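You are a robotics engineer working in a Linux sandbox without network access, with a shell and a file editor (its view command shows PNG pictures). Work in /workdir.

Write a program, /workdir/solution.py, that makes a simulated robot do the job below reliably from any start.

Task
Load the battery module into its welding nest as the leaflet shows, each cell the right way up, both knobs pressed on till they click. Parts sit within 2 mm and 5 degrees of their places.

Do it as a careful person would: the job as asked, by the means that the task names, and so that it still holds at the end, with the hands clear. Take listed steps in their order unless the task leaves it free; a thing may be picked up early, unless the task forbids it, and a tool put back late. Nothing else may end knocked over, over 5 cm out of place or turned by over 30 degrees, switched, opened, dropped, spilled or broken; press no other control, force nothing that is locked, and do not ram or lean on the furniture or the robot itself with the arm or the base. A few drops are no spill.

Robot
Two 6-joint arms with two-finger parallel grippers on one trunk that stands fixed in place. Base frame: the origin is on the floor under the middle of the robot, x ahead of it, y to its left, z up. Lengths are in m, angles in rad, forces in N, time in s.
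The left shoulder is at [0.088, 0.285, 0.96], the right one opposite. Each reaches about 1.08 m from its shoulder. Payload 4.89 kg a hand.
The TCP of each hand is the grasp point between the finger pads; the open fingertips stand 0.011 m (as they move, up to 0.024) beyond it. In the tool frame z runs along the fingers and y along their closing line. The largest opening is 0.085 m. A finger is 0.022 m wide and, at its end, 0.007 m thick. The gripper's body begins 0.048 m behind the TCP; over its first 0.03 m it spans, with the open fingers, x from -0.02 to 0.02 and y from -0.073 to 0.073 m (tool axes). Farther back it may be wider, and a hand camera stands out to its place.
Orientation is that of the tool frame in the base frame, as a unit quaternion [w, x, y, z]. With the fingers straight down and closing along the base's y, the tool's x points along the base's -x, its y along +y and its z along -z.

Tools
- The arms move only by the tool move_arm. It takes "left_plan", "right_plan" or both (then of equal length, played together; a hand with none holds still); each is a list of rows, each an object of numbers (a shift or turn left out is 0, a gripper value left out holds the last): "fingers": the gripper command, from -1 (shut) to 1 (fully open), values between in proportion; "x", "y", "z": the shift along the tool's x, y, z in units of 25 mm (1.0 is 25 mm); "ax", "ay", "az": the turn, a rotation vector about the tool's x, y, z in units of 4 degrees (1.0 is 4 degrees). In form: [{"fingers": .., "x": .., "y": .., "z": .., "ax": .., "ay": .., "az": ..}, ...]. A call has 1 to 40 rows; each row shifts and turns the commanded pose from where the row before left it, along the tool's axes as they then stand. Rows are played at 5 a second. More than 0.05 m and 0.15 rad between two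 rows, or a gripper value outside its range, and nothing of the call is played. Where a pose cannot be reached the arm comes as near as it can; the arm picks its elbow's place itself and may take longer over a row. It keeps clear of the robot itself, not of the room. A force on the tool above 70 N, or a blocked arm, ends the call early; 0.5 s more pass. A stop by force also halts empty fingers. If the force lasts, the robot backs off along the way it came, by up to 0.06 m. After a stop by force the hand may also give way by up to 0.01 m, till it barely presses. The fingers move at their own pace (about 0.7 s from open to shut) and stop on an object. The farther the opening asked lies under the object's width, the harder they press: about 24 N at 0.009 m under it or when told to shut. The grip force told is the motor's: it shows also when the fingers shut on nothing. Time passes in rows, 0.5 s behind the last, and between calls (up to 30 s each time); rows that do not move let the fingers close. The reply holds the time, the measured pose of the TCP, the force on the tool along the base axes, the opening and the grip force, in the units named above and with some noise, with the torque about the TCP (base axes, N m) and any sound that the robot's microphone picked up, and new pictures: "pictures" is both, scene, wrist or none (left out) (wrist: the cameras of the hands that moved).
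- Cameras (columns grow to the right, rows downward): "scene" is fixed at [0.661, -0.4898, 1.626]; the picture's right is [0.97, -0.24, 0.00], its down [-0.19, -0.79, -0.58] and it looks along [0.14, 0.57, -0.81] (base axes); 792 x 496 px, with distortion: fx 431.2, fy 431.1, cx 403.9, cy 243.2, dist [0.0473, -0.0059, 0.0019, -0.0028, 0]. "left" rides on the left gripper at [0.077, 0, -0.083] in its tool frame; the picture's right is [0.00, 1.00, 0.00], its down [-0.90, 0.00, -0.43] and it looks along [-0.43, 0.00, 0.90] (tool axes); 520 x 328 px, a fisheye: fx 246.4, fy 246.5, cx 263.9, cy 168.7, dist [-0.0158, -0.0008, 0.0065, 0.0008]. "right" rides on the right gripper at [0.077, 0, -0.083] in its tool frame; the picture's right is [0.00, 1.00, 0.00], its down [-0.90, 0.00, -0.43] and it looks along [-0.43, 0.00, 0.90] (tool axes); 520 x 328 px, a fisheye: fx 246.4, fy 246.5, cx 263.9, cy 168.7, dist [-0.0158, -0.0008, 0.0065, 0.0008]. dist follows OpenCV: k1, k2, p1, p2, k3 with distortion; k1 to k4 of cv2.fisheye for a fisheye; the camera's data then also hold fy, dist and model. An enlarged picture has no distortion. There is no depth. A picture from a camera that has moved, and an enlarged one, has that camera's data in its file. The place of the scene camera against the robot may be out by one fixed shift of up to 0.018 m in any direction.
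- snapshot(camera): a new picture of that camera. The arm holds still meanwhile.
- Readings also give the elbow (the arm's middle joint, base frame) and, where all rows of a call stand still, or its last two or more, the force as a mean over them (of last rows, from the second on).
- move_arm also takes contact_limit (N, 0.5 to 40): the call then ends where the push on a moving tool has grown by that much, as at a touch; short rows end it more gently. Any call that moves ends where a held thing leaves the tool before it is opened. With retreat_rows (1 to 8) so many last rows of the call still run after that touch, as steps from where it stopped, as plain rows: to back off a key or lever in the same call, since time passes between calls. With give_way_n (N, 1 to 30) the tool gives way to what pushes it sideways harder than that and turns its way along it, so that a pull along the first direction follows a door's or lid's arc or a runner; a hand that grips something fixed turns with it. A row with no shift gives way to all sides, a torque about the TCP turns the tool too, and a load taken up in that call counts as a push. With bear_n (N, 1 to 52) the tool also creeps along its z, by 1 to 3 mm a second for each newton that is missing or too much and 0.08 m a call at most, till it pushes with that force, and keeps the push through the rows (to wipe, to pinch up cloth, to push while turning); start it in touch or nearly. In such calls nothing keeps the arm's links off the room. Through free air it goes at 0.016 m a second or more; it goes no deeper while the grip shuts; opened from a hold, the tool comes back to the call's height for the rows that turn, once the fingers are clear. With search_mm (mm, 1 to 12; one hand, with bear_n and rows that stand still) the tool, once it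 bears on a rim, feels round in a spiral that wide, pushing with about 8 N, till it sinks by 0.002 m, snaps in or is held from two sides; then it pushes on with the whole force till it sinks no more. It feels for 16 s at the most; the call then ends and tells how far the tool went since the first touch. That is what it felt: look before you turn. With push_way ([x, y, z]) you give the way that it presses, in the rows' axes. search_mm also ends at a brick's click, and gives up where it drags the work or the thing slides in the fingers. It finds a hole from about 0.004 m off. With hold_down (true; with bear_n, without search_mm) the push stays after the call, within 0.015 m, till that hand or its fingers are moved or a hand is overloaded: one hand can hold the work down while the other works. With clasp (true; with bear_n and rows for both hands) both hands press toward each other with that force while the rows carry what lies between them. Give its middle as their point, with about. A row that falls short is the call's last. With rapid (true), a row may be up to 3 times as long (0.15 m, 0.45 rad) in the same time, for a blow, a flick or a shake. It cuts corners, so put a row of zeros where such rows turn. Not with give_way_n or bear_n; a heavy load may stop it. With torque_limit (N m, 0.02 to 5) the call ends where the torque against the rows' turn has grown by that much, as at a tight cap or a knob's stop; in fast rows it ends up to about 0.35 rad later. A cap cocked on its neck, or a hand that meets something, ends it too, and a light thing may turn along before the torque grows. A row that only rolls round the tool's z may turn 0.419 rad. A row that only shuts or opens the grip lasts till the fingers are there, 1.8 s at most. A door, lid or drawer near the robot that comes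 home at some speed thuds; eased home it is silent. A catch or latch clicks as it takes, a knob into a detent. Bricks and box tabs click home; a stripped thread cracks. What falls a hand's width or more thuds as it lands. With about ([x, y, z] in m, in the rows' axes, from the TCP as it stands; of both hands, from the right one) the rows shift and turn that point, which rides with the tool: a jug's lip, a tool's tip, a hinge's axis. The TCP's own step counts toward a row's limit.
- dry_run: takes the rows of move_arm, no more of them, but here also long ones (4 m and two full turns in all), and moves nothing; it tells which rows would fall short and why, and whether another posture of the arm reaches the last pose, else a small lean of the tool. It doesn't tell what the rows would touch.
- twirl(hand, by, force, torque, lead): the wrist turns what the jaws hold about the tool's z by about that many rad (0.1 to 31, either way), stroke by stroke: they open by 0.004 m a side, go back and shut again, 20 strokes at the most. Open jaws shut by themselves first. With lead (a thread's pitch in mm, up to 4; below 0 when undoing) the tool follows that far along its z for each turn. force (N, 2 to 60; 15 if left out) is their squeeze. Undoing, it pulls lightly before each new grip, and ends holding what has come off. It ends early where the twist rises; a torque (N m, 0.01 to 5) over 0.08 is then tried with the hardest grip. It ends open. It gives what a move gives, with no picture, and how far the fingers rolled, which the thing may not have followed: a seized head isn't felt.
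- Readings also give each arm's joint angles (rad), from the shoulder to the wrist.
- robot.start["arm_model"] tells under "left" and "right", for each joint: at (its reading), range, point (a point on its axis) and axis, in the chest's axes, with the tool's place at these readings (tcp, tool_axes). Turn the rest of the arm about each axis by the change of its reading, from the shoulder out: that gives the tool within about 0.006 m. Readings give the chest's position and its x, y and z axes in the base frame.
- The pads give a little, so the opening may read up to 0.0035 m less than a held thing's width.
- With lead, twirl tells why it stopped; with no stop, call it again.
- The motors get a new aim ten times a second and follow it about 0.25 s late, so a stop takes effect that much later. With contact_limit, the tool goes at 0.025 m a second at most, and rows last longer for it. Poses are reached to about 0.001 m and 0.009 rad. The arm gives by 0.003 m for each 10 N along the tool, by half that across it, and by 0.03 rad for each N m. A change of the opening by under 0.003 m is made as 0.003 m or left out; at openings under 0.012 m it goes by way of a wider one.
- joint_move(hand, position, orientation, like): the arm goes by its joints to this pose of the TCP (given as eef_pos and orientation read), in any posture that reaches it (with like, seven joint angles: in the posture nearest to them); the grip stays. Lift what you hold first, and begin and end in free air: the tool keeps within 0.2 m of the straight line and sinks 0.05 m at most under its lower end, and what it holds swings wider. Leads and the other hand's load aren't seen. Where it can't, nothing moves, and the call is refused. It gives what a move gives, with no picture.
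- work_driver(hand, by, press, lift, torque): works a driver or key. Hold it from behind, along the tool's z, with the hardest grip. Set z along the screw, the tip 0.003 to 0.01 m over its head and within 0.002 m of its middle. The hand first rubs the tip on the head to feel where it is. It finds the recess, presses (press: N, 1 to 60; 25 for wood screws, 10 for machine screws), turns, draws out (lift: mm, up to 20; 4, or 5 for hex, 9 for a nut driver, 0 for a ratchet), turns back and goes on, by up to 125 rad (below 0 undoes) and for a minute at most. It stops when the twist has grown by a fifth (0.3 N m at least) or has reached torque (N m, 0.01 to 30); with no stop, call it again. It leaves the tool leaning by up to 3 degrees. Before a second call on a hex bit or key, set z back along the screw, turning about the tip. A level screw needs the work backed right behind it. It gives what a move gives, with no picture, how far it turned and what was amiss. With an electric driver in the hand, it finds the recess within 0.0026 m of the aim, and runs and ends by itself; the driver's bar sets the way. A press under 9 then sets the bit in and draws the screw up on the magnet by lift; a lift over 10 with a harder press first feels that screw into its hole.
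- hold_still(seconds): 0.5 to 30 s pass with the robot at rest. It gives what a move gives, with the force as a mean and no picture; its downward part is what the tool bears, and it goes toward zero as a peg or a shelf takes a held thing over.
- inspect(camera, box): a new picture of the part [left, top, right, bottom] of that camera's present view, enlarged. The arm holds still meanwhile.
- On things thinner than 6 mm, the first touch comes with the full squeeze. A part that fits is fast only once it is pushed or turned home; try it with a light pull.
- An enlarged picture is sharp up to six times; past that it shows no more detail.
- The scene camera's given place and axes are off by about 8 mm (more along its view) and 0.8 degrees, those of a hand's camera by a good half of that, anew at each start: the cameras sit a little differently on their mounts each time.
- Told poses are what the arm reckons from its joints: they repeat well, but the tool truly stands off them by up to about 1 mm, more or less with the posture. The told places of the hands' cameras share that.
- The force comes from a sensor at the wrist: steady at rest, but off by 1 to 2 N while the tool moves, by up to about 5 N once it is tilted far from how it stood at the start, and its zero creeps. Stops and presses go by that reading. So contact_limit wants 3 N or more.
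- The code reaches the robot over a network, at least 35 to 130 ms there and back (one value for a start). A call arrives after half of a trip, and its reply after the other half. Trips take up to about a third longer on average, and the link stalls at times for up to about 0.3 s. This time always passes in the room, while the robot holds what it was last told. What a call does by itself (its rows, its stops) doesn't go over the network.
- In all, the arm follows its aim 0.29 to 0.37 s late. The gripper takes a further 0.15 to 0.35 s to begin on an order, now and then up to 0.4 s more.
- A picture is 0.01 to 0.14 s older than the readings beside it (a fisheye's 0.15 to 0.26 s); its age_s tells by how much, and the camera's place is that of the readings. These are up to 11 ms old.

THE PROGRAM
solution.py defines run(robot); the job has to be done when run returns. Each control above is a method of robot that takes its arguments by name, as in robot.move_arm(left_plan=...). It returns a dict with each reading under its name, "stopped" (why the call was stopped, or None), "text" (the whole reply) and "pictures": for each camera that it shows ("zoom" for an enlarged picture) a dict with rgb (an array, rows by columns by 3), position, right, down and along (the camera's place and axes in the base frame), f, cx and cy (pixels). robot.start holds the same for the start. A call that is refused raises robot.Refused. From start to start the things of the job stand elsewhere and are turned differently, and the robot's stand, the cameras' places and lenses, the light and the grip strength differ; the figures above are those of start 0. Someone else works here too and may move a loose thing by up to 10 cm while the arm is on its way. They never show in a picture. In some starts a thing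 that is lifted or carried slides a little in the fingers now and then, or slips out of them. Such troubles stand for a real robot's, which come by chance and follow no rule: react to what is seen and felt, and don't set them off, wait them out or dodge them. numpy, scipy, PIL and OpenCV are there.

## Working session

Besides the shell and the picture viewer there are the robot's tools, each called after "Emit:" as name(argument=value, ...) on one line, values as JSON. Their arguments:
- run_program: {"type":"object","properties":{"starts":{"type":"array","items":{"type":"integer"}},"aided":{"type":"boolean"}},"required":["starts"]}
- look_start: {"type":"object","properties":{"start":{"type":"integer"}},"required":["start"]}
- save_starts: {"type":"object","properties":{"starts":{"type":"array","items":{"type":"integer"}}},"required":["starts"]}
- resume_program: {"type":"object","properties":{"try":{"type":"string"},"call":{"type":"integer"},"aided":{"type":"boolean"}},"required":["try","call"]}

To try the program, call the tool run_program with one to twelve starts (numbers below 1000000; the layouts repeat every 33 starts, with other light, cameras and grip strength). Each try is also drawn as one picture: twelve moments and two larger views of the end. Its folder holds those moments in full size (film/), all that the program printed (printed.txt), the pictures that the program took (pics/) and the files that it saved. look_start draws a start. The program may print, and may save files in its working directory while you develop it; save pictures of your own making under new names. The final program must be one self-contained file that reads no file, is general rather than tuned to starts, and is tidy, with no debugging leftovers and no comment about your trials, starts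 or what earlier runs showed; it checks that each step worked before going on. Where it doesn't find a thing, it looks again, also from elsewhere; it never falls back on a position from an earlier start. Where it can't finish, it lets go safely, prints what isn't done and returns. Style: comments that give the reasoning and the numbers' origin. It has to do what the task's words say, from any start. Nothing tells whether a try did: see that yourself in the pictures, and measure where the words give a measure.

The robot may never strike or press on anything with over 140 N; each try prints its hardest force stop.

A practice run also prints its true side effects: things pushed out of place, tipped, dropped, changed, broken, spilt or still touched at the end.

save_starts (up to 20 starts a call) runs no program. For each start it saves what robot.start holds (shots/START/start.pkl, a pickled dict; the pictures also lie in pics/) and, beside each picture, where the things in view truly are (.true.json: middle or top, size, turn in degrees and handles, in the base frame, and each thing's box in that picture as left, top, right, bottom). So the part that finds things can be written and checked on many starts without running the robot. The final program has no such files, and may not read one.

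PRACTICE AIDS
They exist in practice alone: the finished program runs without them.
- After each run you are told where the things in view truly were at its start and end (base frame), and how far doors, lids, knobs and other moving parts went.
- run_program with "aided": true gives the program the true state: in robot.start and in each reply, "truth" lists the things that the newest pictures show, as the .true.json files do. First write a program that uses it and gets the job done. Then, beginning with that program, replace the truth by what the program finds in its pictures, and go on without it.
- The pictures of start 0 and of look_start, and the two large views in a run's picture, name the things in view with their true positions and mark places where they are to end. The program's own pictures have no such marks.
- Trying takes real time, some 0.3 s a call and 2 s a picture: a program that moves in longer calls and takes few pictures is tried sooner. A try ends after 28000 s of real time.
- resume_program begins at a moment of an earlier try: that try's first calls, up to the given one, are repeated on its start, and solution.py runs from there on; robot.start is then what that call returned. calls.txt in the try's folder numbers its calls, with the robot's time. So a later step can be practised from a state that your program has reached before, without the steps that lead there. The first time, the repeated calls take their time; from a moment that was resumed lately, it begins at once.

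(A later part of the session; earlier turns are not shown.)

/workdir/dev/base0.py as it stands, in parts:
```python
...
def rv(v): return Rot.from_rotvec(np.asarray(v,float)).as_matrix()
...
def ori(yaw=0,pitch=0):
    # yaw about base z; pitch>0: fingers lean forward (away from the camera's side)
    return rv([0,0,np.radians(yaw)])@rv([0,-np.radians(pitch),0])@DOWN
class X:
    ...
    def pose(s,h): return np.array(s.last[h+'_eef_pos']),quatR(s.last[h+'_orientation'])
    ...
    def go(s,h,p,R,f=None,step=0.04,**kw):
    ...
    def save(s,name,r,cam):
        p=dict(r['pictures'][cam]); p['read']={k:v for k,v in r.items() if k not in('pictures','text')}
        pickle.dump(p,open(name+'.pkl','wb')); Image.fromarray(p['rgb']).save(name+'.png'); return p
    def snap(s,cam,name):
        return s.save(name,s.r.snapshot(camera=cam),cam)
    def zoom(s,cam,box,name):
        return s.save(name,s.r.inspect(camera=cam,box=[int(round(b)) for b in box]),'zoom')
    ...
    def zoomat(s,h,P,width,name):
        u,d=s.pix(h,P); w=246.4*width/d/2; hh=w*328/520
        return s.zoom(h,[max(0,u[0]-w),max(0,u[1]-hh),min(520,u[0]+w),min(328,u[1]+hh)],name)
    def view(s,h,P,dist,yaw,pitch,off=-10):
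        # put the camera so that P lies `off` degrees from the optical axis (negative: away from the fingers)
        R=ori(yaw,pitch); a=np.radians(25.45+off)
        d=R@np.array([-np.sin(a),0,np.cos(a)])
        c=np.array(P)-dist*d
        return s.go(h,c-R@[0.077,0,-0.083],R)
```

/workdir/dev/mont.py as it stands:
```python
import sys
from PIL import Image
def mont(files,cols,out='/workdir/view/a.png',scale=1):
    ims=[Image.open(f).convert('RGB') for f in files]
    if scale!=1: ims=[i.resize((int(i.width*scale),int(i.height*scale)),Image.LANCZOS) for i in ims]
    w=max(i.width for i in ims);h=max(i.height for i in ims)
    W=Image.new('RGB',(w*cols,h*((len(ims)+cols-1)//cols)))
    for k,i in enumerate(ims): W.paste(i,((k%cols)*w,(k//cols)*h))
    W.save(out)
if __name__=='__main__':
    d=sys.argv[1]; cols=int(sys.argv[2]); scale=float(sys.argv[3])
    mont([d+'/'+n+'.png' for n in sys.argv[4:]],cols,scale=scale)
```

View /workdir/view/a.png

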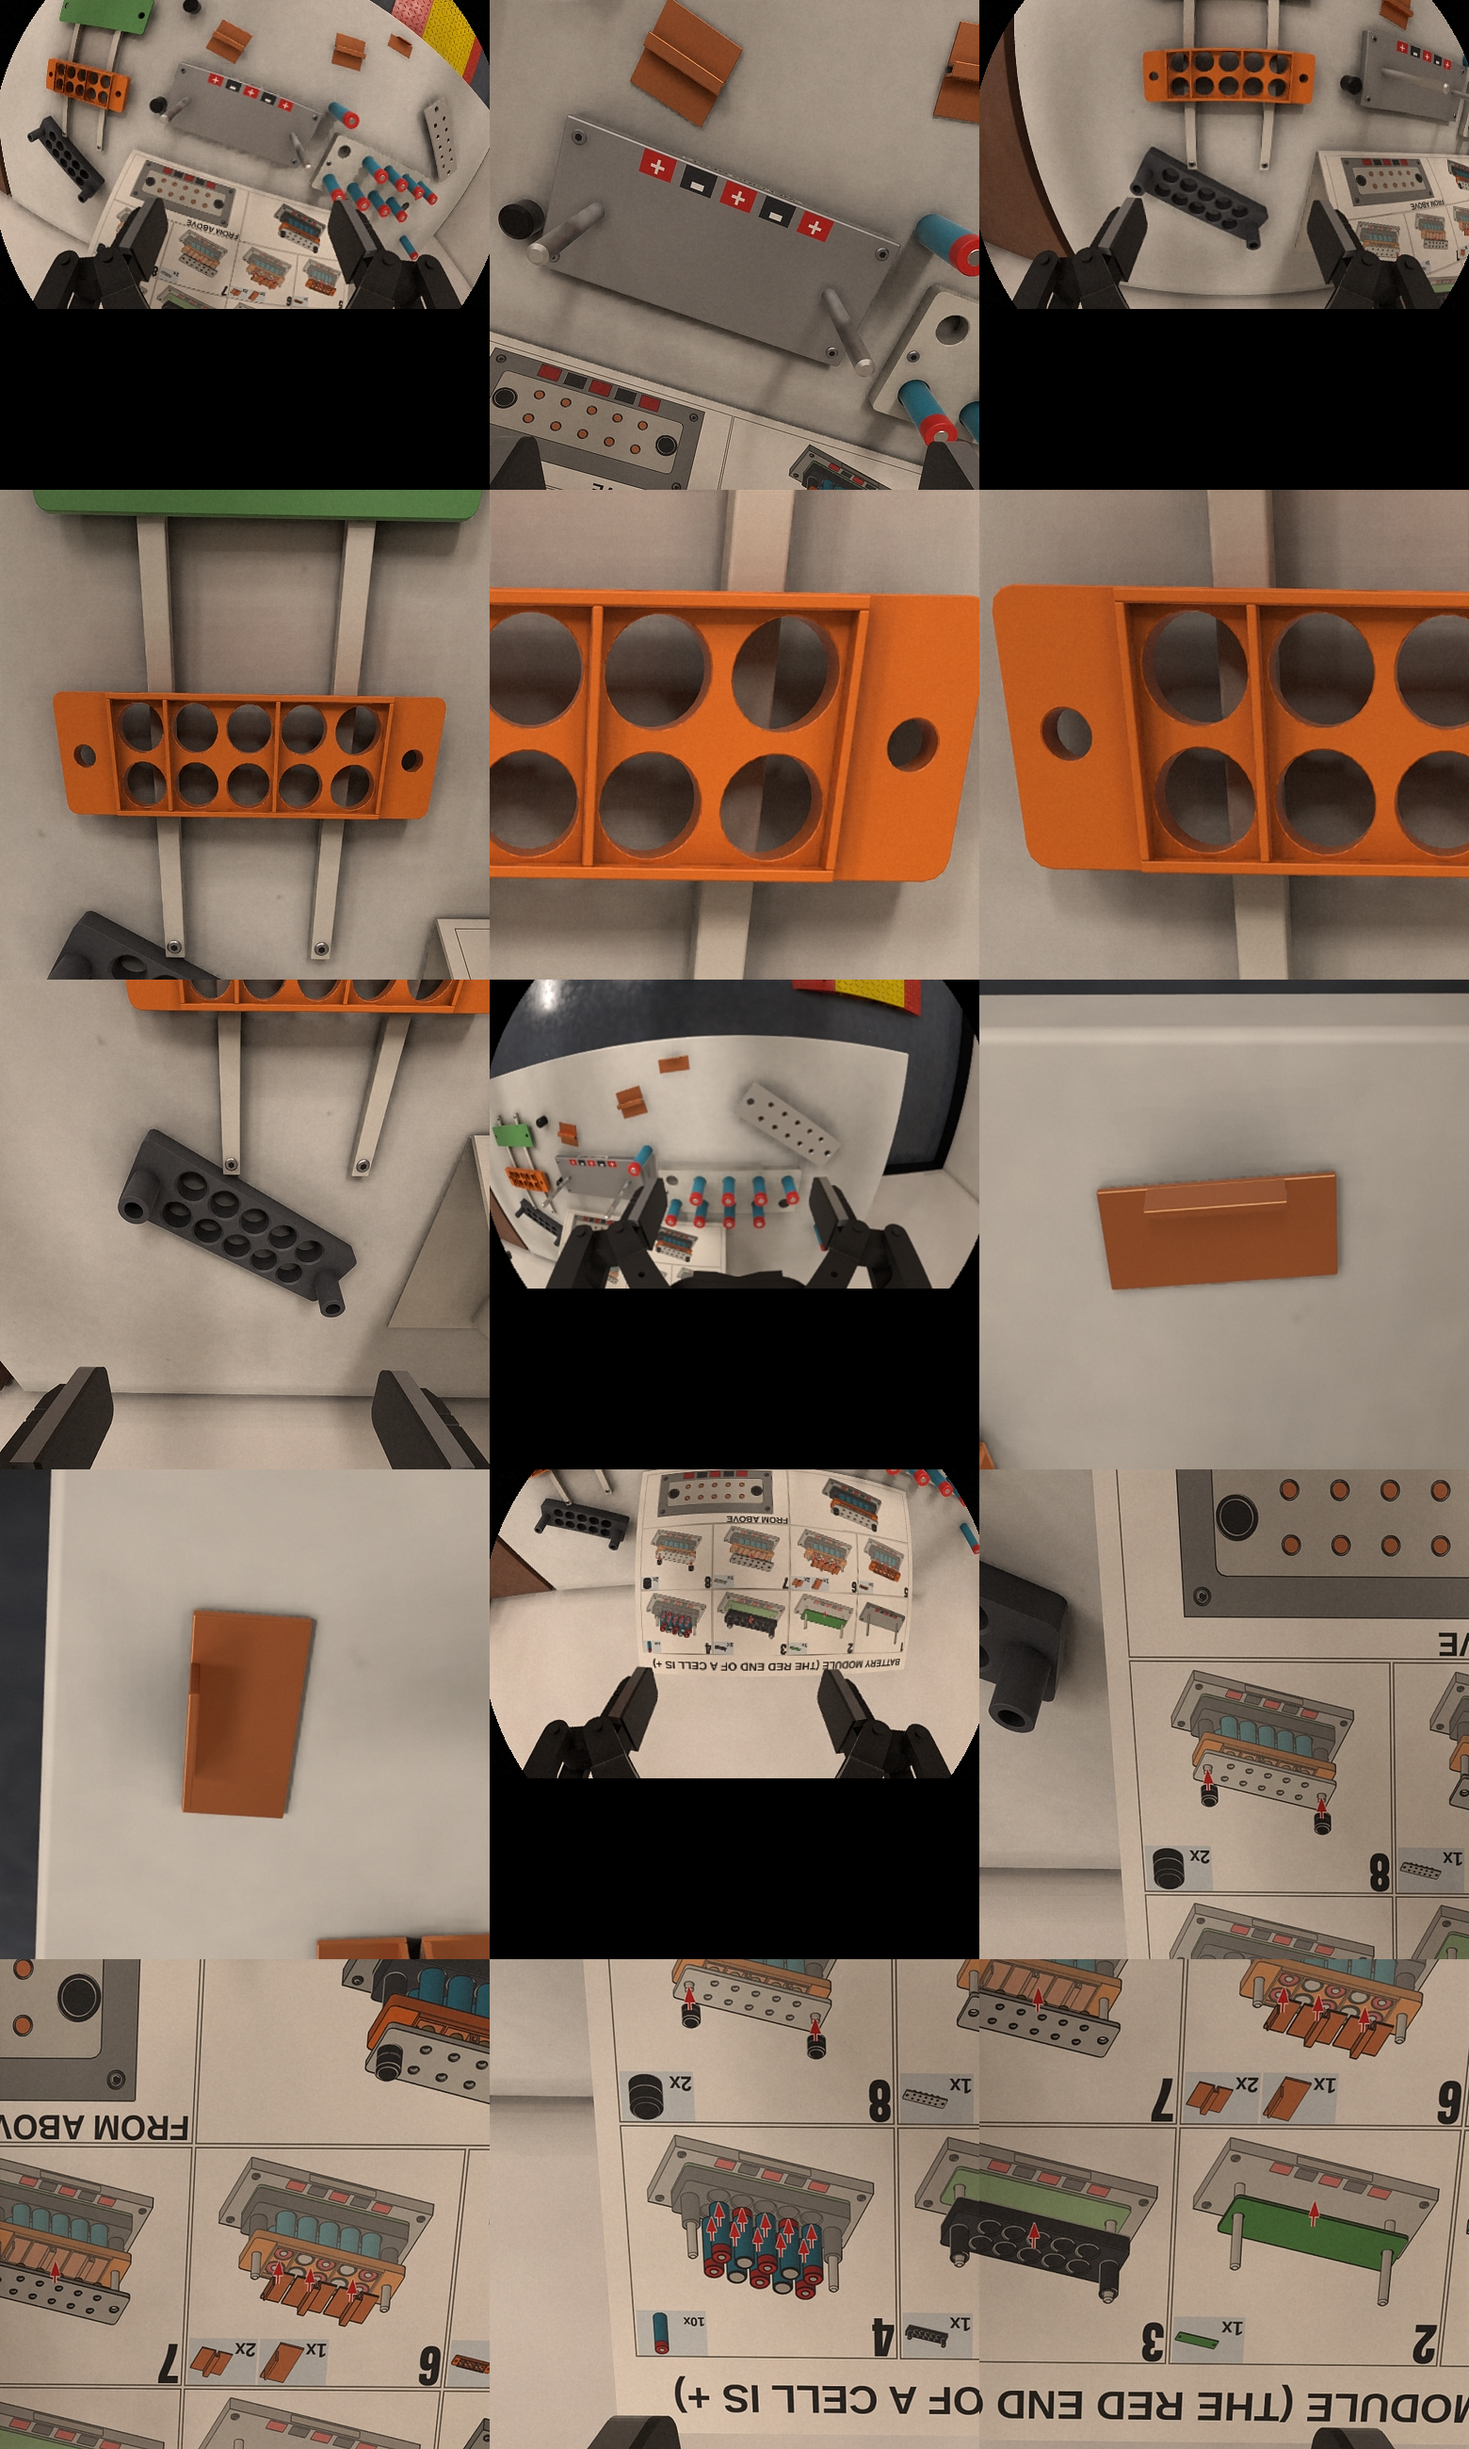

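```bash
cd /workdir && python3 -c "
import pickle
for n in ['n0','n1','u2','t1','m0','f1']:
    p=pickle.load(open(f'runs/005_start1/{n}.pkl','rb')); print(n,p['f'],p['cx'],p['cy'],p['rgb'].shape,[ (t['name']) for t in p['read'].get('truth',[]) if 'battery' not in t['name']])
print(p['read'].keys())
"; grep -h -o '"name": "[a-z ]*"' -r shots runs --include=*.true.json | sort | uniq -c; grep -h -o '{"name": "welding mask"[^}]*}' -r shots | head -3
cat > dev/ex2.py <<'EOF'
import sys
def run(robot):
    x=X(robot)
    x.go('right',[0.75,-0.15,1.05],ori(0,0))
    x.view('right',[1.08,-0.05,0.88],0.35,0,45,-10)
    f=246.4
    def zz(u,v,w,n): x.zoom('right',[u-w/2,v-w/2,u+w/2,v+w/2],n)
    zz(345,94,62,'p6'); zz(400,94,62,'p5'); zz(280,94,62,'p7'); zz(385,35,70,'pf'); zz(270,160,75,'p3'); zz(195,160,75,'p4')
    x.go('right',[0.7,-0.2,1.0],ori(0,0))
    x.view('right',[0.70,-0.17,0.75],0.16,0,10,-5)
    x.snap('right','k0')
    x.view('right',[0.70,-0.17,0.75],0.19,0,45,10)
    x.snap('right','k1')
    x.view('left',[0.70,0.36,0.75],0.22,0,0,-15)
    x.snap('left','m0')
    x.zoomat('left',[0.70,0.36,0.75],0.22,'m1')
    x.view('left',[0.70,0.36,0.75],0.24,0,55,10)
    x.zoomat('left',[0.70,0.36,0.75],0.22,'m2')
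EOF
cat dev/base0.py dev/ex2.py > solution.py
```

```text
n0 246.4 263.9 168.7 (328, 520, 3) ['insulating plate', 'lower cell frame', 'upper cell frame', 'bridge bus bar', 'bridge bus bar', 'terminal bus bar']
n1 530.7 258.1 368.3 (520, 520, 3) ['insulating plate', 'lower cell frame', 'upper cell frame', 'bridge bus bar', 'bridge bus bar', 'terminal bus bar']
u2 1156.5 34.8 707.1 (520, 520, 3) ['insulating plate', 'lower cell frame', 'upper cell frame', 'bridge bus bar', 'bridge bus bar', 'terminal bus bar']
t1 1081.3 254.7 466.1 (520, 520, 3) ['insulating plate', 'lower cell frame', 'upper cell frame', 'bridge bus bar', 'bridge bus bar', 'terminal bus bar']
m0 246.4 263.9 168.7 (328, 520, 3) ['insulating plate', 'lower cell frame', 'upper cell frame', 'bridge bus bar', 'bridge bus bar', 'terminal bus bar']
f1 776.8 532.2 590.1 (520, 520, 3) ['insulating plate', 'lower cell frame', 'upper cell frame', 'bridge bus bar', 'bridge bus bar', 'terminal bus bar']
dict_keys(['stopped', '3.15 times; it has an f, cx and cy of its own', 'truth'])
    990 "name": "battery cell"
    198 "name": "bridge bus bar"
     99 "name": "insulating plate"
     99 "name": "lower cell frame"
     96 "name": "terminal bus bar"
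     99 "name": "upper cell frame"
      3 "name": "welding mask"
{"name": "welding mask", "centre": [0.73, 0.224, 0.75], "size": [0.184, 0.056, 0.02], "yaw": 64.0, "tilt": 0, "foot_top_z": [0.74, 0.76], "box": [311, 348, 359, 376]}
{"name": "welding mask", "centre": [0.73, 0.224, 0.75], "size": [0.184, 0.056, 0.02], "yaw": 64.0, "tilt": 0, "foot_top_z": [0.74, 0.76], "box": [420, 141, 471, 195]}
{"name": "welding mask", "centre": [0.73, 0.224, 0.75], "size": [0.184, 0.056, 0.02], "yaw": 64.0, "tilt": 0, "foot_top_z": [0.74, 0.76], "box": [144, 131, 244, 199]}
```

Emit:
run_program(starts=[1], aided=true)

```text
start 1: the program ran to its end; ended at 16 s after 18 calls; force stops 0; side effects: none; picture: runs/006_start1/film.png
truly, at the start (base frame, m): insulating plate middle [0.735, -0.31, 0.752], turned -90.0 degrees; lower cell frame middle [1.018, -0.345, 0.769], turned 59.0 degrees; upper cell frame middle [0.857, -0.312, 0.758], turned -90.0 degrees; battery cell middle [0.828, 0.339, 0.775], turned -90.0 degrees; battery cell middle [0.97, 0.431, 0.775], turned 9.0 degrees; battery cell middle [0.828, 0.287, 0.775], turned -90.0 degrees; battery cell middle [0.882, 0.287, 0.775], turned -90.0 degrees; battery cell middle [0.828, 0.235, 0.775], turned -90.0 degrees; battery cell middle [0.882, 0.235, 0.775], turned -90.0 degrees; battery cell middle [0.828, 0.183, 0.775], turned -90.0 degrees; battery cell middle [0.882, 0.183, 0.775], turned -90.0 degrees; battery cell middle [0.773, 0.088, 0.775], turned 54.0 degrees; battery cell middle [0.882, 0.131, 0.775], turned -90.0 degrees; bridge bus bar middle [0.683, 0.073, 0.746], turned -168.0 degrees; bridge bus bar middle [0.739, -0.094, 0.746], turned -11.0 degrees; terminal bus bar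 middle [0.626, 0.154, 0.746], turned -176.0 degrees
truly, at the end (base frame, m): insulating plate middle [0.735, -0.31, 0.752], turned -90.0 degrees; lower cell frame middle [1.018, -0.345, 0.769], turned 59.0 degrees; upper cell frame middle [0.857, -0.312, 0.758], turned -90.0 degrees; battery cell middle [0.828, 0.339, 0.775], turned -90.0 degrees; battery cell middle [0.97, 0.431, 0.775], turned 9.0 degrees; battery cell middle [0.828, 0.287, 0.775], turned -90.0 degrees; battery cell middle [0.882, 0.287, 0.775], turned -90.0 degrees; battery cell middle [0.828, 0.235, 0.775], turned -90.0 degrees; battery cell middle [0.882, 0.235, 0.775], turned -90.0 degrees; battery cell middle [0.828, 0.183, 0.775], turned -90.0 degrees; battery cell middle [0.882, 0.183, 0.775], turned -90.0 degrees; battery cell middle [0.773, 0.088, 0.775], turned 54.0 degrees; battery cell middle [0.882, 0.131, 0.775], turned -90.0 degrees; bridge bus bar middle [0.683, 0.073, 0.746], turned -168.0 degrees; bridge bus bar middle [0.739, -0.094, 0.746], turned -11.0 degrees; terminal bus bar middle [0.626, 0.154, 0.746], turned -176.0 degrees
go right [ 0.75 -0.15  1.05] err mm [ 0.6 -0.4 -0.1] deg [0.11 0.11 0.  ] t 2.0 None F [0.0, 0.1, -0.4] q [0.19, 0.593, 0.0, 1.028, 1.62, 1.569, 0.19]
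go right [ 0.8887 -0.05    1.0484] err mm [-0.3 -0.6  0.4] deg [ 0.   -0.03  0.  ] t 4.0 None F [-2.8, 0.3, -1.4] q [0.333, 0.764, 0.0, 1.103, 2.627, 1.805, 0.241]
go right [ 0.7 -0.2  1. ] err mm [-0.1  1.   0.6] deg [-0.11 -0.34  0.  ] t 7.6 None F [-0.5, -0.1, -0.2] q [0.134, 0.447, 0.0, 1.386, 1.84, 1.573, 0.133]
go right [ 0.7092 -0.17    0.8196] err mm [-0.9 -1.1  0.1] deg [0.11 0.37 0.01] t 9.4 None F [-0.6, 0.1, -0.1] q [0.183, 0.634, 0.0, 1.665, 2.463, 1.6, 0.18]
go right [ 0.6258 -0.17    0.7773] err mm [ 0.4 -0.2 -0.9] deg [-0.04 -0.03  0.11] t 11.3 None F [-2.3, 0.6, -1.4] q [0.272, 0.778, 0.0, 2.164, 3.711, 1.765, 0.195]
go left [0.7371 0.36   0.8834] err mm [1.  0.3 0.3] deg [-0.11  0.23  0.  ] t 13.2 None F [-0.1, -0.3, 0.3] q [-0.11, 0.564, 0.0, 1.524, 2.084, 1.571, -0.11]
go left [0.5722 0.36   0.7636] err mm [-0.8 -0.2  0.1] deg [ 0.25 -0.03  0.26] t 15.7 None F [0.4, 0.7, 3.9] q [-0.237, 0.99, 0.0, 2.473, 4.41, 1.382, -0.14]
```

```bash
cd /workdir && python3 -c "
from PIL import Image
for n in ['p6','p5','p7','pf','p3','p4']: Image.open(f'runs/006_start1/{n}.png').rotate(180).save(f'runs/006_start1/{n}r.png')
"; python3 dev/mont.py runs/006_start1 3 1 p6r p5r p7r pfr p3r k0 m0 m1 m2
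```

```text
(no output)
```

View /workdir/view/a.png

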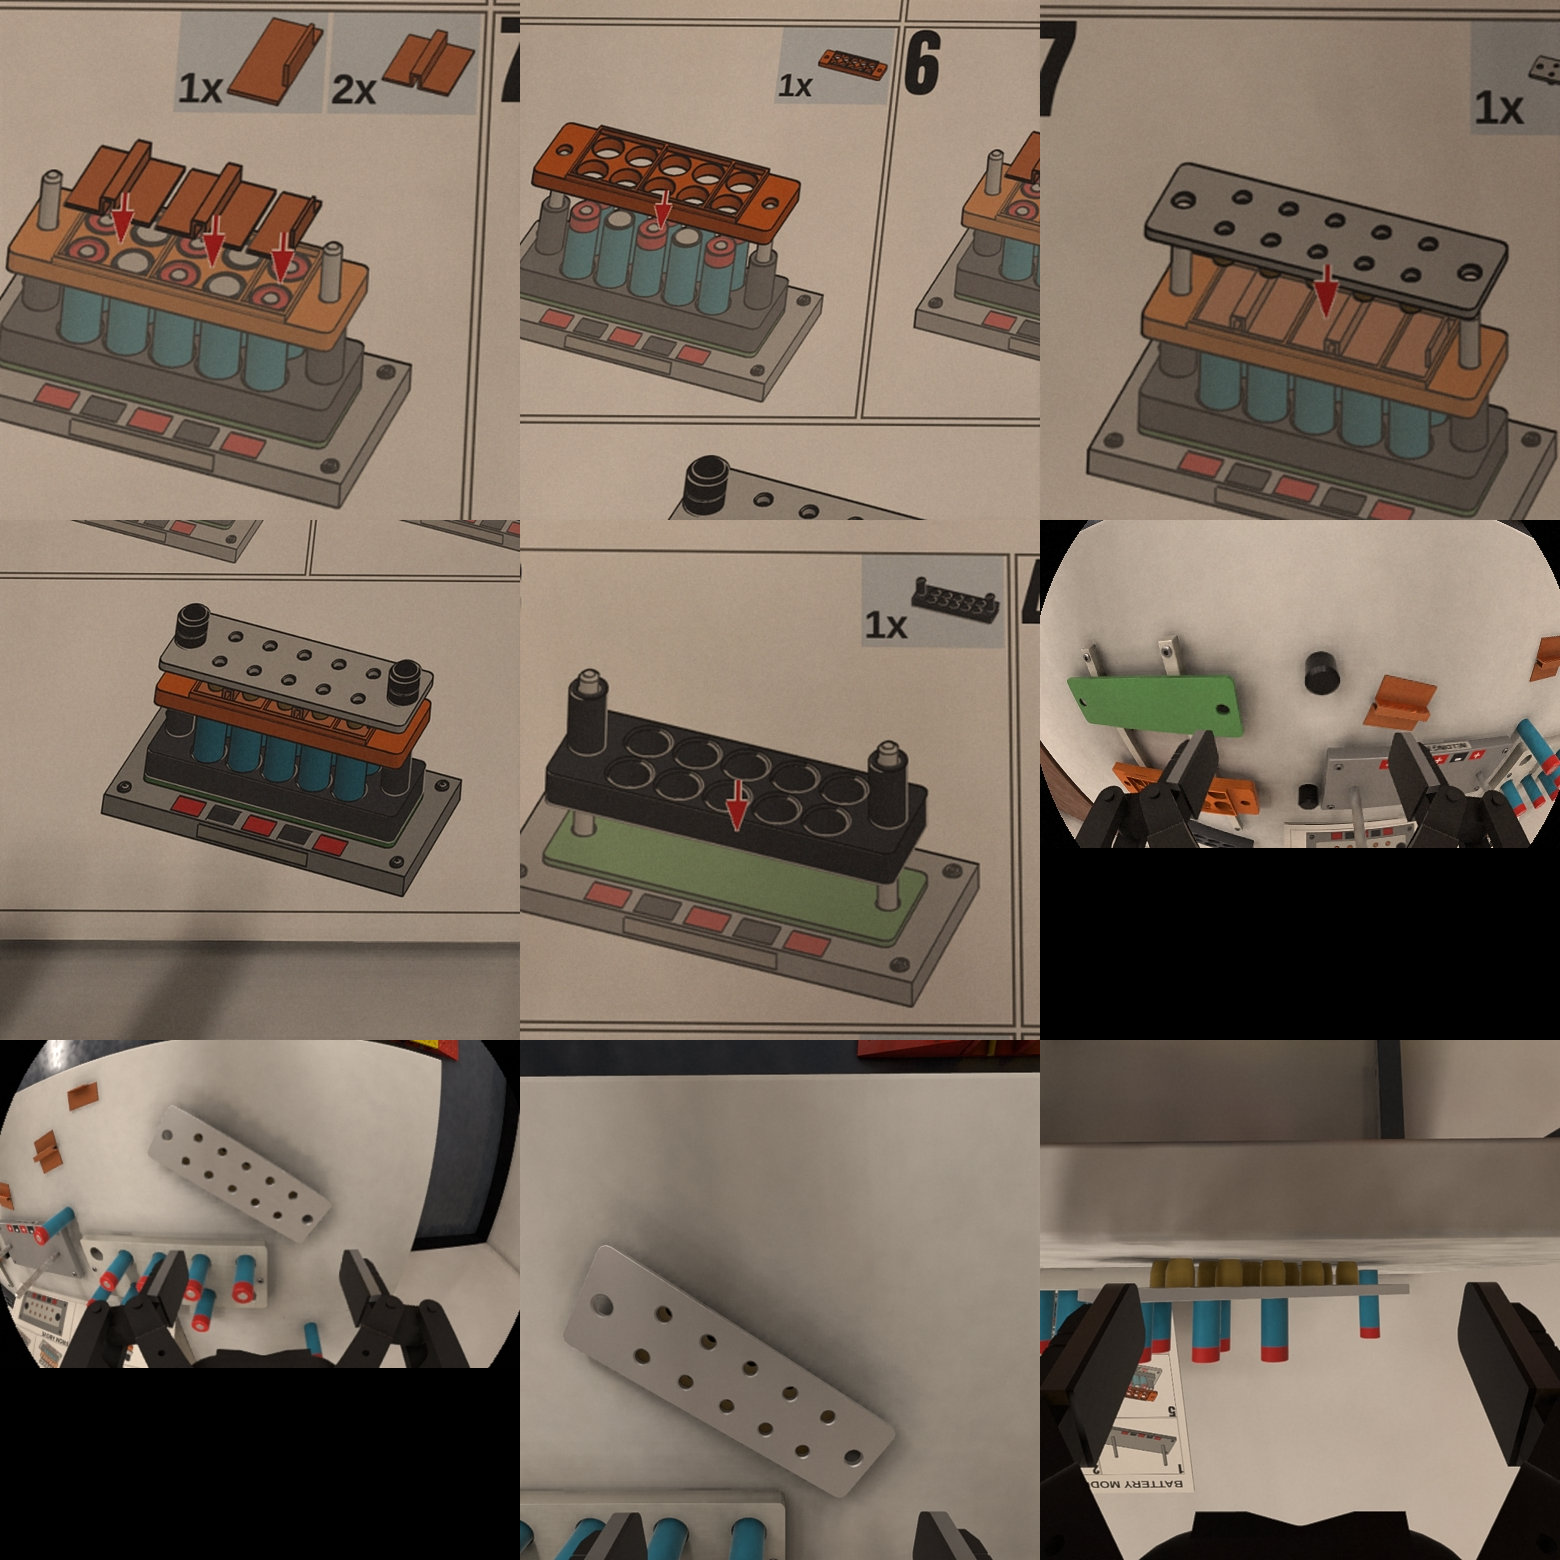

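```bash
cd /workdir
cat > dev/ex3.py <<'EOF'
import time
def run(robot):
    x=X(robot); t0=time.time()
    out=open('log.txt','w')
    import builtins
    global print
    def print(*a): builtins.print('%.1f'%(time.time()-t0),*a,file=out,flush=True)
    def rd(tag,r,h='right'):
        x.last=r; print(tag,r['t'],r[h+'_eef_pos'],r[h+'_orientation'],r[h+'_contact_force'],r[h+'_grip_width'],r[h+'_finger_force'],r['stopped'])
    x.go('right',[0.72,-0.52,0.85],ori(0,0))
    print(x.last['text'])
    for i in range(3): rd('hold',robot.hold_still(seconds=0.5))
    for i in range(3): rd('zero',robot.move_arm(right_plan=[{}]))
    for i in range(4): rd('+0.3x',robot.move_arm(right_plan=[{'x':-0.012},{}]))
    for i in range(4): rd('-0.3x',robot.move_arm(right_plan=[{'x':0.012},{}]))
    for i in range(3): rd('+2y',robot.move_arm(right_plan=[{'y':0.08},{},{}]))
    for w in [85,70,56,40,21,6,0]:
        x.go('right',[0.72,-0.52,0.772],ori(0,0),f=2*w/85-1)
        rd('open',robot.move_arm(right_plan=[{},{},{}]))
        r=robot.move_arm(right_plan=[{'z':0.03}]*36,contact_limit=4); rd('touch %d'%w,r)
        rd('hold',robot.hold_still(seconds=0.5))
    print(r['text'])
    x.go('right',[0.72,-0.52,0.85],ori(0,0),f=1)
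    # side views of the gripper with the scene camera
    sc=robot.start['pictures']['scene']
    def zs(name):
        p,R=x.pose('right'); P=p-0.09*R[:,2]; d=P-sc['position']; z=d@sc['along']
        u=sc['cx']+sc['f']*(d@sc['right'])/z; v=sc['cy']+sc['f']*(d@sc['down'])/z; w=sc['f']*0.15/z
        r=robot.inspect(camera='scene',box=[int(u-w),int(v-w),int(u+w),int(v+w)]); x.save(name,r,'zoom')
        pickle.dump((p,R,x.last['right_grip_width'],x.last['right_joint angles']),open(name+'_pose.pkl','wb'))
    x.go('right',[0.62,-0.3,1.0],ori(0,0))
    x.go('right',[0.62,-0.3,1.0],ori(55,-45)); zs('g0')
    x.go('right',[0.62,-0.3,1.0],ori(55,-45),f=-0.5); robot.move_arm(right_plan=[{}]*4); zs('g1')
    x.go('right',[0.62,-0.3,1.0],ori(55,-45)@rv([0,0,np.pi/2])); zs('g2')
    print('done')
EOF
cat dev/base0.py dev/ex3.py > solution.py
```

```text
(no output)
```

Emit:
run_program(starts=[1])

```text
start 1: the program ran to its end; ended at 93 s after 55 calls; force stops 0; side effects: none; picture: runs/007_start1/film.png
truly, at the start (base frame, m): insulating plate middle [0.735, -0.31, 0.752], turned -90.0 degrees; lower cell frame middle [1.018, -0.345, 0.769], turned 59.0 degrees; upper cell frame middle [0.857, -0.312, 0.758], turned -90.0 degrees; battery cell middle [0.828, 0.339, 0.775], turned -90.0 degrees; battery cell middle [0.97, 0.431, 0.775], turned 9.0 degrees; battery cell middle [0.828, 0.287, 0.775], turned -90.0 degrees; battery cell middle [0.882, 0.287, 0.775], turned -90.0 degrees; battery cell middle [0.828, 0.235, 0.775], turned -90.0 degrees; battery cell middle [0.882, 0.235, 0.775], turned -90.0 degrees; battery cell middle [0.828, 0.183, 0.775], turned -90.0 degrees; battery cell middle [0.882, 0.183, 0.775], turned -90.0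 degrees; battery cell middle [0.773, 0.088, 0.775], turned 54.0 degrees; battery cell middle [0.882, 0.131, 0.775], turned -90.0 degrees; bridge bus bar middle [0.683, 0.073, 0.746], turned -168.0 degrees; bridge bus bar middle [0.739, -0.094, 0.746], turned -11.0 degrees; terminal bus bar middle [0.626, 0.154, 0.746], turned -176.0 degrees
truly, at the end (base frame, m): insulating plate middle [0.735, -0.31, 0.752], turned -90.0 degrees; lower cell frame middle [1.018, -0.345, 0.769], turned 59.0 degrees; upper cell frame middle [0.857, -0.312, 0.758], turned -90.0 degrees; battery cell middle [0.828, 0.339, 0.775], turned -90.0 degrees; battery cell middle [0.97, 0.431, 0.775], turned 9.0 degrees; battery cell middle [0.828, 0.287, 0.775], turned -90.0 degrees; battery cell middle [0.882, 0.287, 0.775], turned -90.0 degrees; battery cell middle [0.828, 0.235, 0.775], turned -90.0 degrees; battery cell middle [0.882, 0.235, 0.775], turned -90.0 degrees; battery cell middle [0.828, 0.183, 0.775], turned -90.0 degrees; battery cell middle [0.773, 0.088, 0.775], turned 54.0 degrees; battery cell middle [0.882, 0.131, 0.775], turned -90.0 degrees; bridge bus bar middle [0.683, 0.073, 0.746], turned -168.0 degrees; bridge bus bar middle [0.739, -0.094, 0.746], turned -11.0 degrees; terminal bus bar middle [0.626, 0.154, 0.746], turned -176.0 degrees; welding mask middle [0.727, 0.337, 0.75], turned -123.0 degrees
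```

```bash
cd /workdir; cut -c1-200 runs/007_start1/log.txt | grep -v "^left\|^chest"; python3 dev/mont.py runs/007_start1 2 1 g0 g1 g2
```

```text
1.5 go right [ 0.72 -0.52  0.85] err mm [ 0.6 -0.8  0.7] deg [0.23 0.   0.  ] t 3.4 None F [-0.3, -0.2, -0.3] q [-0.354, 0.578, 0.0, 1.597, 2.175, 1.567, -0.354]
1.5 t: 3.4
right_eef_pos: [0.7206, -0.5208, 0.8507]
right_orientation: [0.0, 0.0, 1.0, 0.002]
right_contact_force: [-0.3, -0.2, -0.3]
right_wrist_torque: [0.02, -0.05, 0.0]
right_grip_width: 0.0851
right_finger_force: 0.2
right_joint angles: [-0.354, 0.578, 0.0, 1.597, 2.175, 1.567, -0.354]
right_elbow: [0.28, -0.4942, 1.3158]
right joints allow a turn about the tool's z of: [3.316, -2.618]
1.9 hold 4.4 [0.7203, -0.5204, 0.8504] [0.0, 0.0, 1.0, 0.001] [-0.3, 0.1, -0.3] 0.0851 0.1 None
2.3 hold 5.4 [0.7203, -0.5204, 0.8504] [0.0, 0.0, 1.0, 0.001] [-0.1, 0.0, -0.2] 0.0851 0.1 None
3.1 hold 6.5 [0.7203, -0.5204, 0.8504] [0.0, 0.0, 1.0, 0.001] [-0.4, 0.3, -0.3] 0.0851 0.0 None
3.5 zero 7.4 [0.7203, -0.5204, 0.8504] [0.0, 0.0, 1.0, 0.001] [-0.1, 0.3, -0.2] 0.0851 0.1 None
4.0 zero 8.4 [0.7203, -0.5204, 0.8504] [0.0, 0.0, 1.0, 0.001] [-0.5, 0.1, -0.4] 0.0851 0.0 None
4.4 zero 9.3 [0.7203, -0.5204, 0.8504] [0.0, 0.0, 1.0, 0.001] [-0.2, 0.3, -0.1] 0.0851 0.0 None
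4.9 +0.3x 10.4 [0.7203, -0.5204, 0.8504] [0.0, 0.0, 1.0, 0.001] [-0.3, 0.2, -0.3] 0.0851 0.0 None
5.6 +0.3x 11.6 [0.721, -0.5193, 0.8507] [0.0, 0.0, 1.0, 0.001] [-0.3, 0.0, -0.4] 0.0851 0.1 None
6.2 +0.3x 12.7 [0.7216, -0.5203, 0.8503] [0.0, 0.0, 1.0, 0.001] [-0.3, 0.0, -0.7] 0.0851 0.0 None
6.7 +0.3x 13.9 [0.7216, -0.5203, 0.8504] [0.0, 0.0, 1.0, 0.001] [-0.2, 0.1, -0.4] 0.0851 0.0 None
7.1 -0.3x 15.0 [0.7216, -0.5203, 0.8504] [0.0, 0.0, 1.0, 0.001] [-0.3, -0.1, -0.8] 0.0851 0.0 None
7.5 -0.3x 16.1 [0.7216, -0.5203, 0.8504] [0.0, 0.0, 1.0, 0.001] [-0.2, -0.1, -0.6] 0.0851 0.1 None
8.3 -0.3x 17.3 [0.7202, -0.5205, 0.8504] [0.001, 0.0, 1.0, 0.001] [-0.1, 0.2, -0.4] 0.0851 0.1 None
8.9 -0.3x 18.4 [0.7203, -0.5202, 0.8504] [0.0, 0.0, 1.0, 0.001] [-0.2, 0.2, -0.3] 0.0851 0.0 None
9.5 +2y 19.8 [0.7203, -0.5186, 0.8504] [0.0, 0.0, 1.0, 0.001] [0.0, 0.3, -0.3] 0.0851 0.1 None
10.0 +2y 21.1 [0.72, -0.5165, 0.8504] [0.0, 0.0, 1.0, 0.001] [0.3, -0.4, -0.7] 0.0851 0.1 None
10.6 +2y 22.4 [0.7206, -0.514, 0.8504] [0.0, 0.0, 1.0, 0.001] [-0.1, -0.4, -0.3] 0.0851 0.1 None
11.5 go right [ 0.72  -0.52   0.772] err mm [-0.6 -0.5  0.5] deg [-0.11 -0.11  0.  ] t 23.6 None F [0.0, -0.2, 0.0] q [-0.353, 0.693, 0.0, 1.648, 2.342, 1.573, -0.353]
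12.0 open 24.9 [0.7194, -0.5204, 0.7725] [0.001, 0.0, 1.0, -0.002] [-0.3, -0.1, 0.1] 0.0851 0.0 None
14.9 touch 85 31.4 [0.7195, -0.5206, 0.7508] [0.001, 0.0, 1.0, -0.001] [-0.3, 0.1, 0.5] 0.0851 0.1 stopped in row 29 (right hand): the force on the tool changed by as much as was asked; the commanded 
15.7 hold 32.4 [0.7195, -0.5206, 0.7509] [0.001, 0.0, 1.0, -0.001] [-0.2, 0.1, 0.1] 0.0851 0.0 None
16.4 go right [ 0.72  -0.52   0.772] err mm [ 0.2  0.1 -0.3] deg [-0.11 -0.11  0.  ] t 34.0 None F [-0.2, -0.1, -0.8] q [-0.353, 0.695, 0.0, 1.646, 2.344, 1.573, -0.351]
17.2 open 35.4 [0.7202, -0.5199, 0.7716] [0.001, 0.0, 1.0, -0.001] [-0.2, -0.1, -0.8] 0.0703 0.1 None
19.4 touch 70 40.7 [0.7202, -0.5201, 0.7562] [0.001, 0.0, 1.0, -0.001] [-0.2, 0.1, 0.6] 0.0703 0.5 stopped in row 23 (right hand): the force on the tool changed by as much as was asked; the commanded 
20.4 hold 41.8 [0.7202, -0.5201, 0.7562] [0.001, 0.0, 1.0, -0.001] [-0.1, 0.3, 0.4] 0.0703 0.4 None
21.3 go right [ 0.72  -0.52   0.772] err mm [ 0.   0.  -0.1] deg [0.23 0.23 0.  ] t 43.4 None F [-0.8, 0.1, -0.7] q [-0.353, 0.696, 0.0, 1.641, 2.332, 1.569, -0.353]
21.8 open 44.7 [0.72, -0.52, 0.7719] [-0.002, 0.0, 1.0, 0.002] [-1.0, 0.1, -0.7] 0.0563 0.1 None
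23.4 touch 56 49.2 [0.7201, -0.5198, 0.7599] [-0.002, 0.0, 1.0, 0.001] [-0.4, 0.1, 0.5] 0.0563 0.2 stopped in row 19 (right hand): the force on the tool changed by as much as was asked; the commanded 
24.1 hold 50.2 [0.7201, -0.5198, 0.7599] [-0.002, 0.0, 1.0, 0.002] [-0.3, -0.2, 0.0] 0.0563 0.1 None
24.7 go right [ 0.72  -0.52   0.772] err mm [-0.2  0.5 -0.6] deg [-0.23 -0.23  0.  ] t 51.9 None F [-0.3, -0.2, -0.8] q [-0.351, 0.695, 0.0, 1.649, 2.347, 1.573, -0.351]
25.2 open 53.2 [0.7198, -0.5196, 0.7714] [0.002, 0.0, 1.0, -0.002] [-0.4, -0.4, -0.9] 0.0403 0.1 None
26.5 touch 40 56.9 [0.7198, -0.5195, 0.7623] [0.002, 0.0, 1.0, -0.001] [-0.3, -0.3, 0.7] 0.0403 0.2 stopped in row 15 (right hand): the force on the tool changed by as much as was asked; the commanded
27.3 hold 58.0 [0.7198, -0.5195, 0.7623] [0.002, 0.0, 1.0, -0.001] [-0.2, -0.2, 0.3] 0.0403 0.5 None
27.9 go right [ 0.72  -0.52   0.772] err mm [ 0.4 -0.4 -0.4] deg [-0.11 -0.23  0.  ] t 59.6 None F [-0.7, 0.2, -0.5] q [-0.353, 0.696, 0.0, 1.646, 2.346, 1.573, -0.353]
28.7 open 60.9 [0.7204, -0.5204, 0.7716] [0.002, 0.0, 1.0, -0.001] [-0.6, 0.1, -0.6] 0.0213 0.1 None
30.0 touch 21 64.3 [0.7205, -0.5205, 0.7641] [0.001, 0.0, 1.0, -0.001] [-0.1, -0.1, 0.2] 0.0213 0.0 stopped in row 14 (right hand): the force on the tool changed by as much as was asked; the commanded
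30.8 hold 65.4 [0.7205, -0.5205, 0.7641] [0.002, 0.0, 1.0, -0.001] [-0.1, 0.0, -0.5] 0.0217 0.0 None
31.4 go right [ 0.72  -0.52   0.772] err mm [-0.2  0.2 -0.3] deg [0.23 0.23 0.  ] t 67.0 None F [-0.4, -0.2, -0.7] q [-0.353, 0.695, 0.0, 1.642, 2.334, 1.569, -0.353]
32.1 open 68.4 [0.7198, -0.5198, 0.7716] [-0.002, 0.0, 1.0, 0.002] [-0.4, -0.1, -0.8] 0.0066 0.0 None
33.4 touch 6 71.6 [0.7198, -0.5199, 0.7641] [-0.002, 0.0, 1.0, 0.002] [-0.3, 0.0, 1.0] 0.0066 0.0 stopped in row 14 (right hand): the force on the tool changed by as much as was asked; the commanded p
34.2 hold 72.7 [0.7198, -0.52, 0.7641] [-0.002, 0.0, 1.0, 0.002] [-0.3, 0.0, 0.2] 0.0066 0.1 None
35.1 go right [ 0.72  -0.52   0.772] err mm [-0.2  0.   0.2] deg [-0.23  0.57  0.  ] t 74.3 None F [-0.6, 0.2, -0.6] q [-0.351, 0.696, 0.0, 1.637, 2.327, 1.578, -0.349]
35.7 open 75.7 [0.7198, -0.52, 0.7722] [-0.005, 0.0, 1.0, -0.002] [-0.4, 0.1, -0.8] 0.0 34.5 None
37.4 touch 0 79.0 [0.7201, -0.5204, 0.7639] [-0.005, 0.0, 1.0, -0.002] [-0.7, 0.0, 0.4] 0.0 34.7 stopped in row 14 (right hand): the force on the tool changed by as much as was asked; the commanded po
38.2 hold 80.1 [0.7201, -0.5204, 0.7639] [-0.005, 0.0, 1.0, -0.002] [-0.6, -0.2, 0.1] 0.0 35.1 None
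38.2 t: 79.0
right_eef_pos: [0.7201, -0.5204, 0.7639]
right_orientation: [-0.005, 0.0, 1.0, -0.002]
right_contact_force: [-0.7, 0.0, 0.4]
right_wrist_torque: [0.0, -0.1, 0.01]
right_grip_width: 0.0
right_finger_force: 34.7
right_joint angles: [-0.351, 0.71, 0.0, 1.639, 2.342, 1.576, -0.349]
right_elbow: [0.3231, -0.5089, 1.2821]
right joints allow a turn about the tool's z of: [3.316, -2.618]
stopped in row 14 (right hand): the force on the tool changed by as much as was asked; the commanded pose now lies on the row's line, as far along as the tool got
38.9 go right [ 0.72 -0.52  0.85] err mm [-0.9  0.6 -0.1] deg [-0.34 -0.57  0.  ] t 81.4 None F [-0.3, 0.1, -0.9] q [-0.351, 0.572, 0.0, 1.613, 2.194, 1.573, -0.351]
39.9 go right [ 0.62 -0.3   1.  ] err mm [ 0.8 -0.6  2. ] deg [ 0.11  0.   -0.11] t 83.8 None F [-0.5, -0.5, -0.5] q [-0.028, 0.209, 0.0, 1.705, 1.915, 1.569, -0.026]
40.9 go right [ 0.62 -0.3   1.  ] err mm [0.4 0.  0.1] deg [0.17 0.06 0.23] t 86.3 None F [0.7, -1.9, -2.5] q [0.187, 0.574, 0.0, 1.222, 1.178, 2.087, -0.613]
43.2 go right [ 0.62 -0.3   1.  ] err mm [-0.3 -0.9  0.1] deg [ 0.12  0.1  -0.16] t 88.3 None F [0.7, -2.1, -2.3] q [0.183, 0.576, 0.0, 1.22, 1.173, 2.084, -0.606]
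47.1 go right [ 0.62 -0.3   1.  ] err mm [ 0.1 -0.1 -0.8] deg [-0.17 -0.01 -0.14] t 93.3 None F [1.4, -1.5, -1.7] q [0.187, 0.576, 0.0, 1.222, 1.175, 2.089, 0.969]
48.4 done
```

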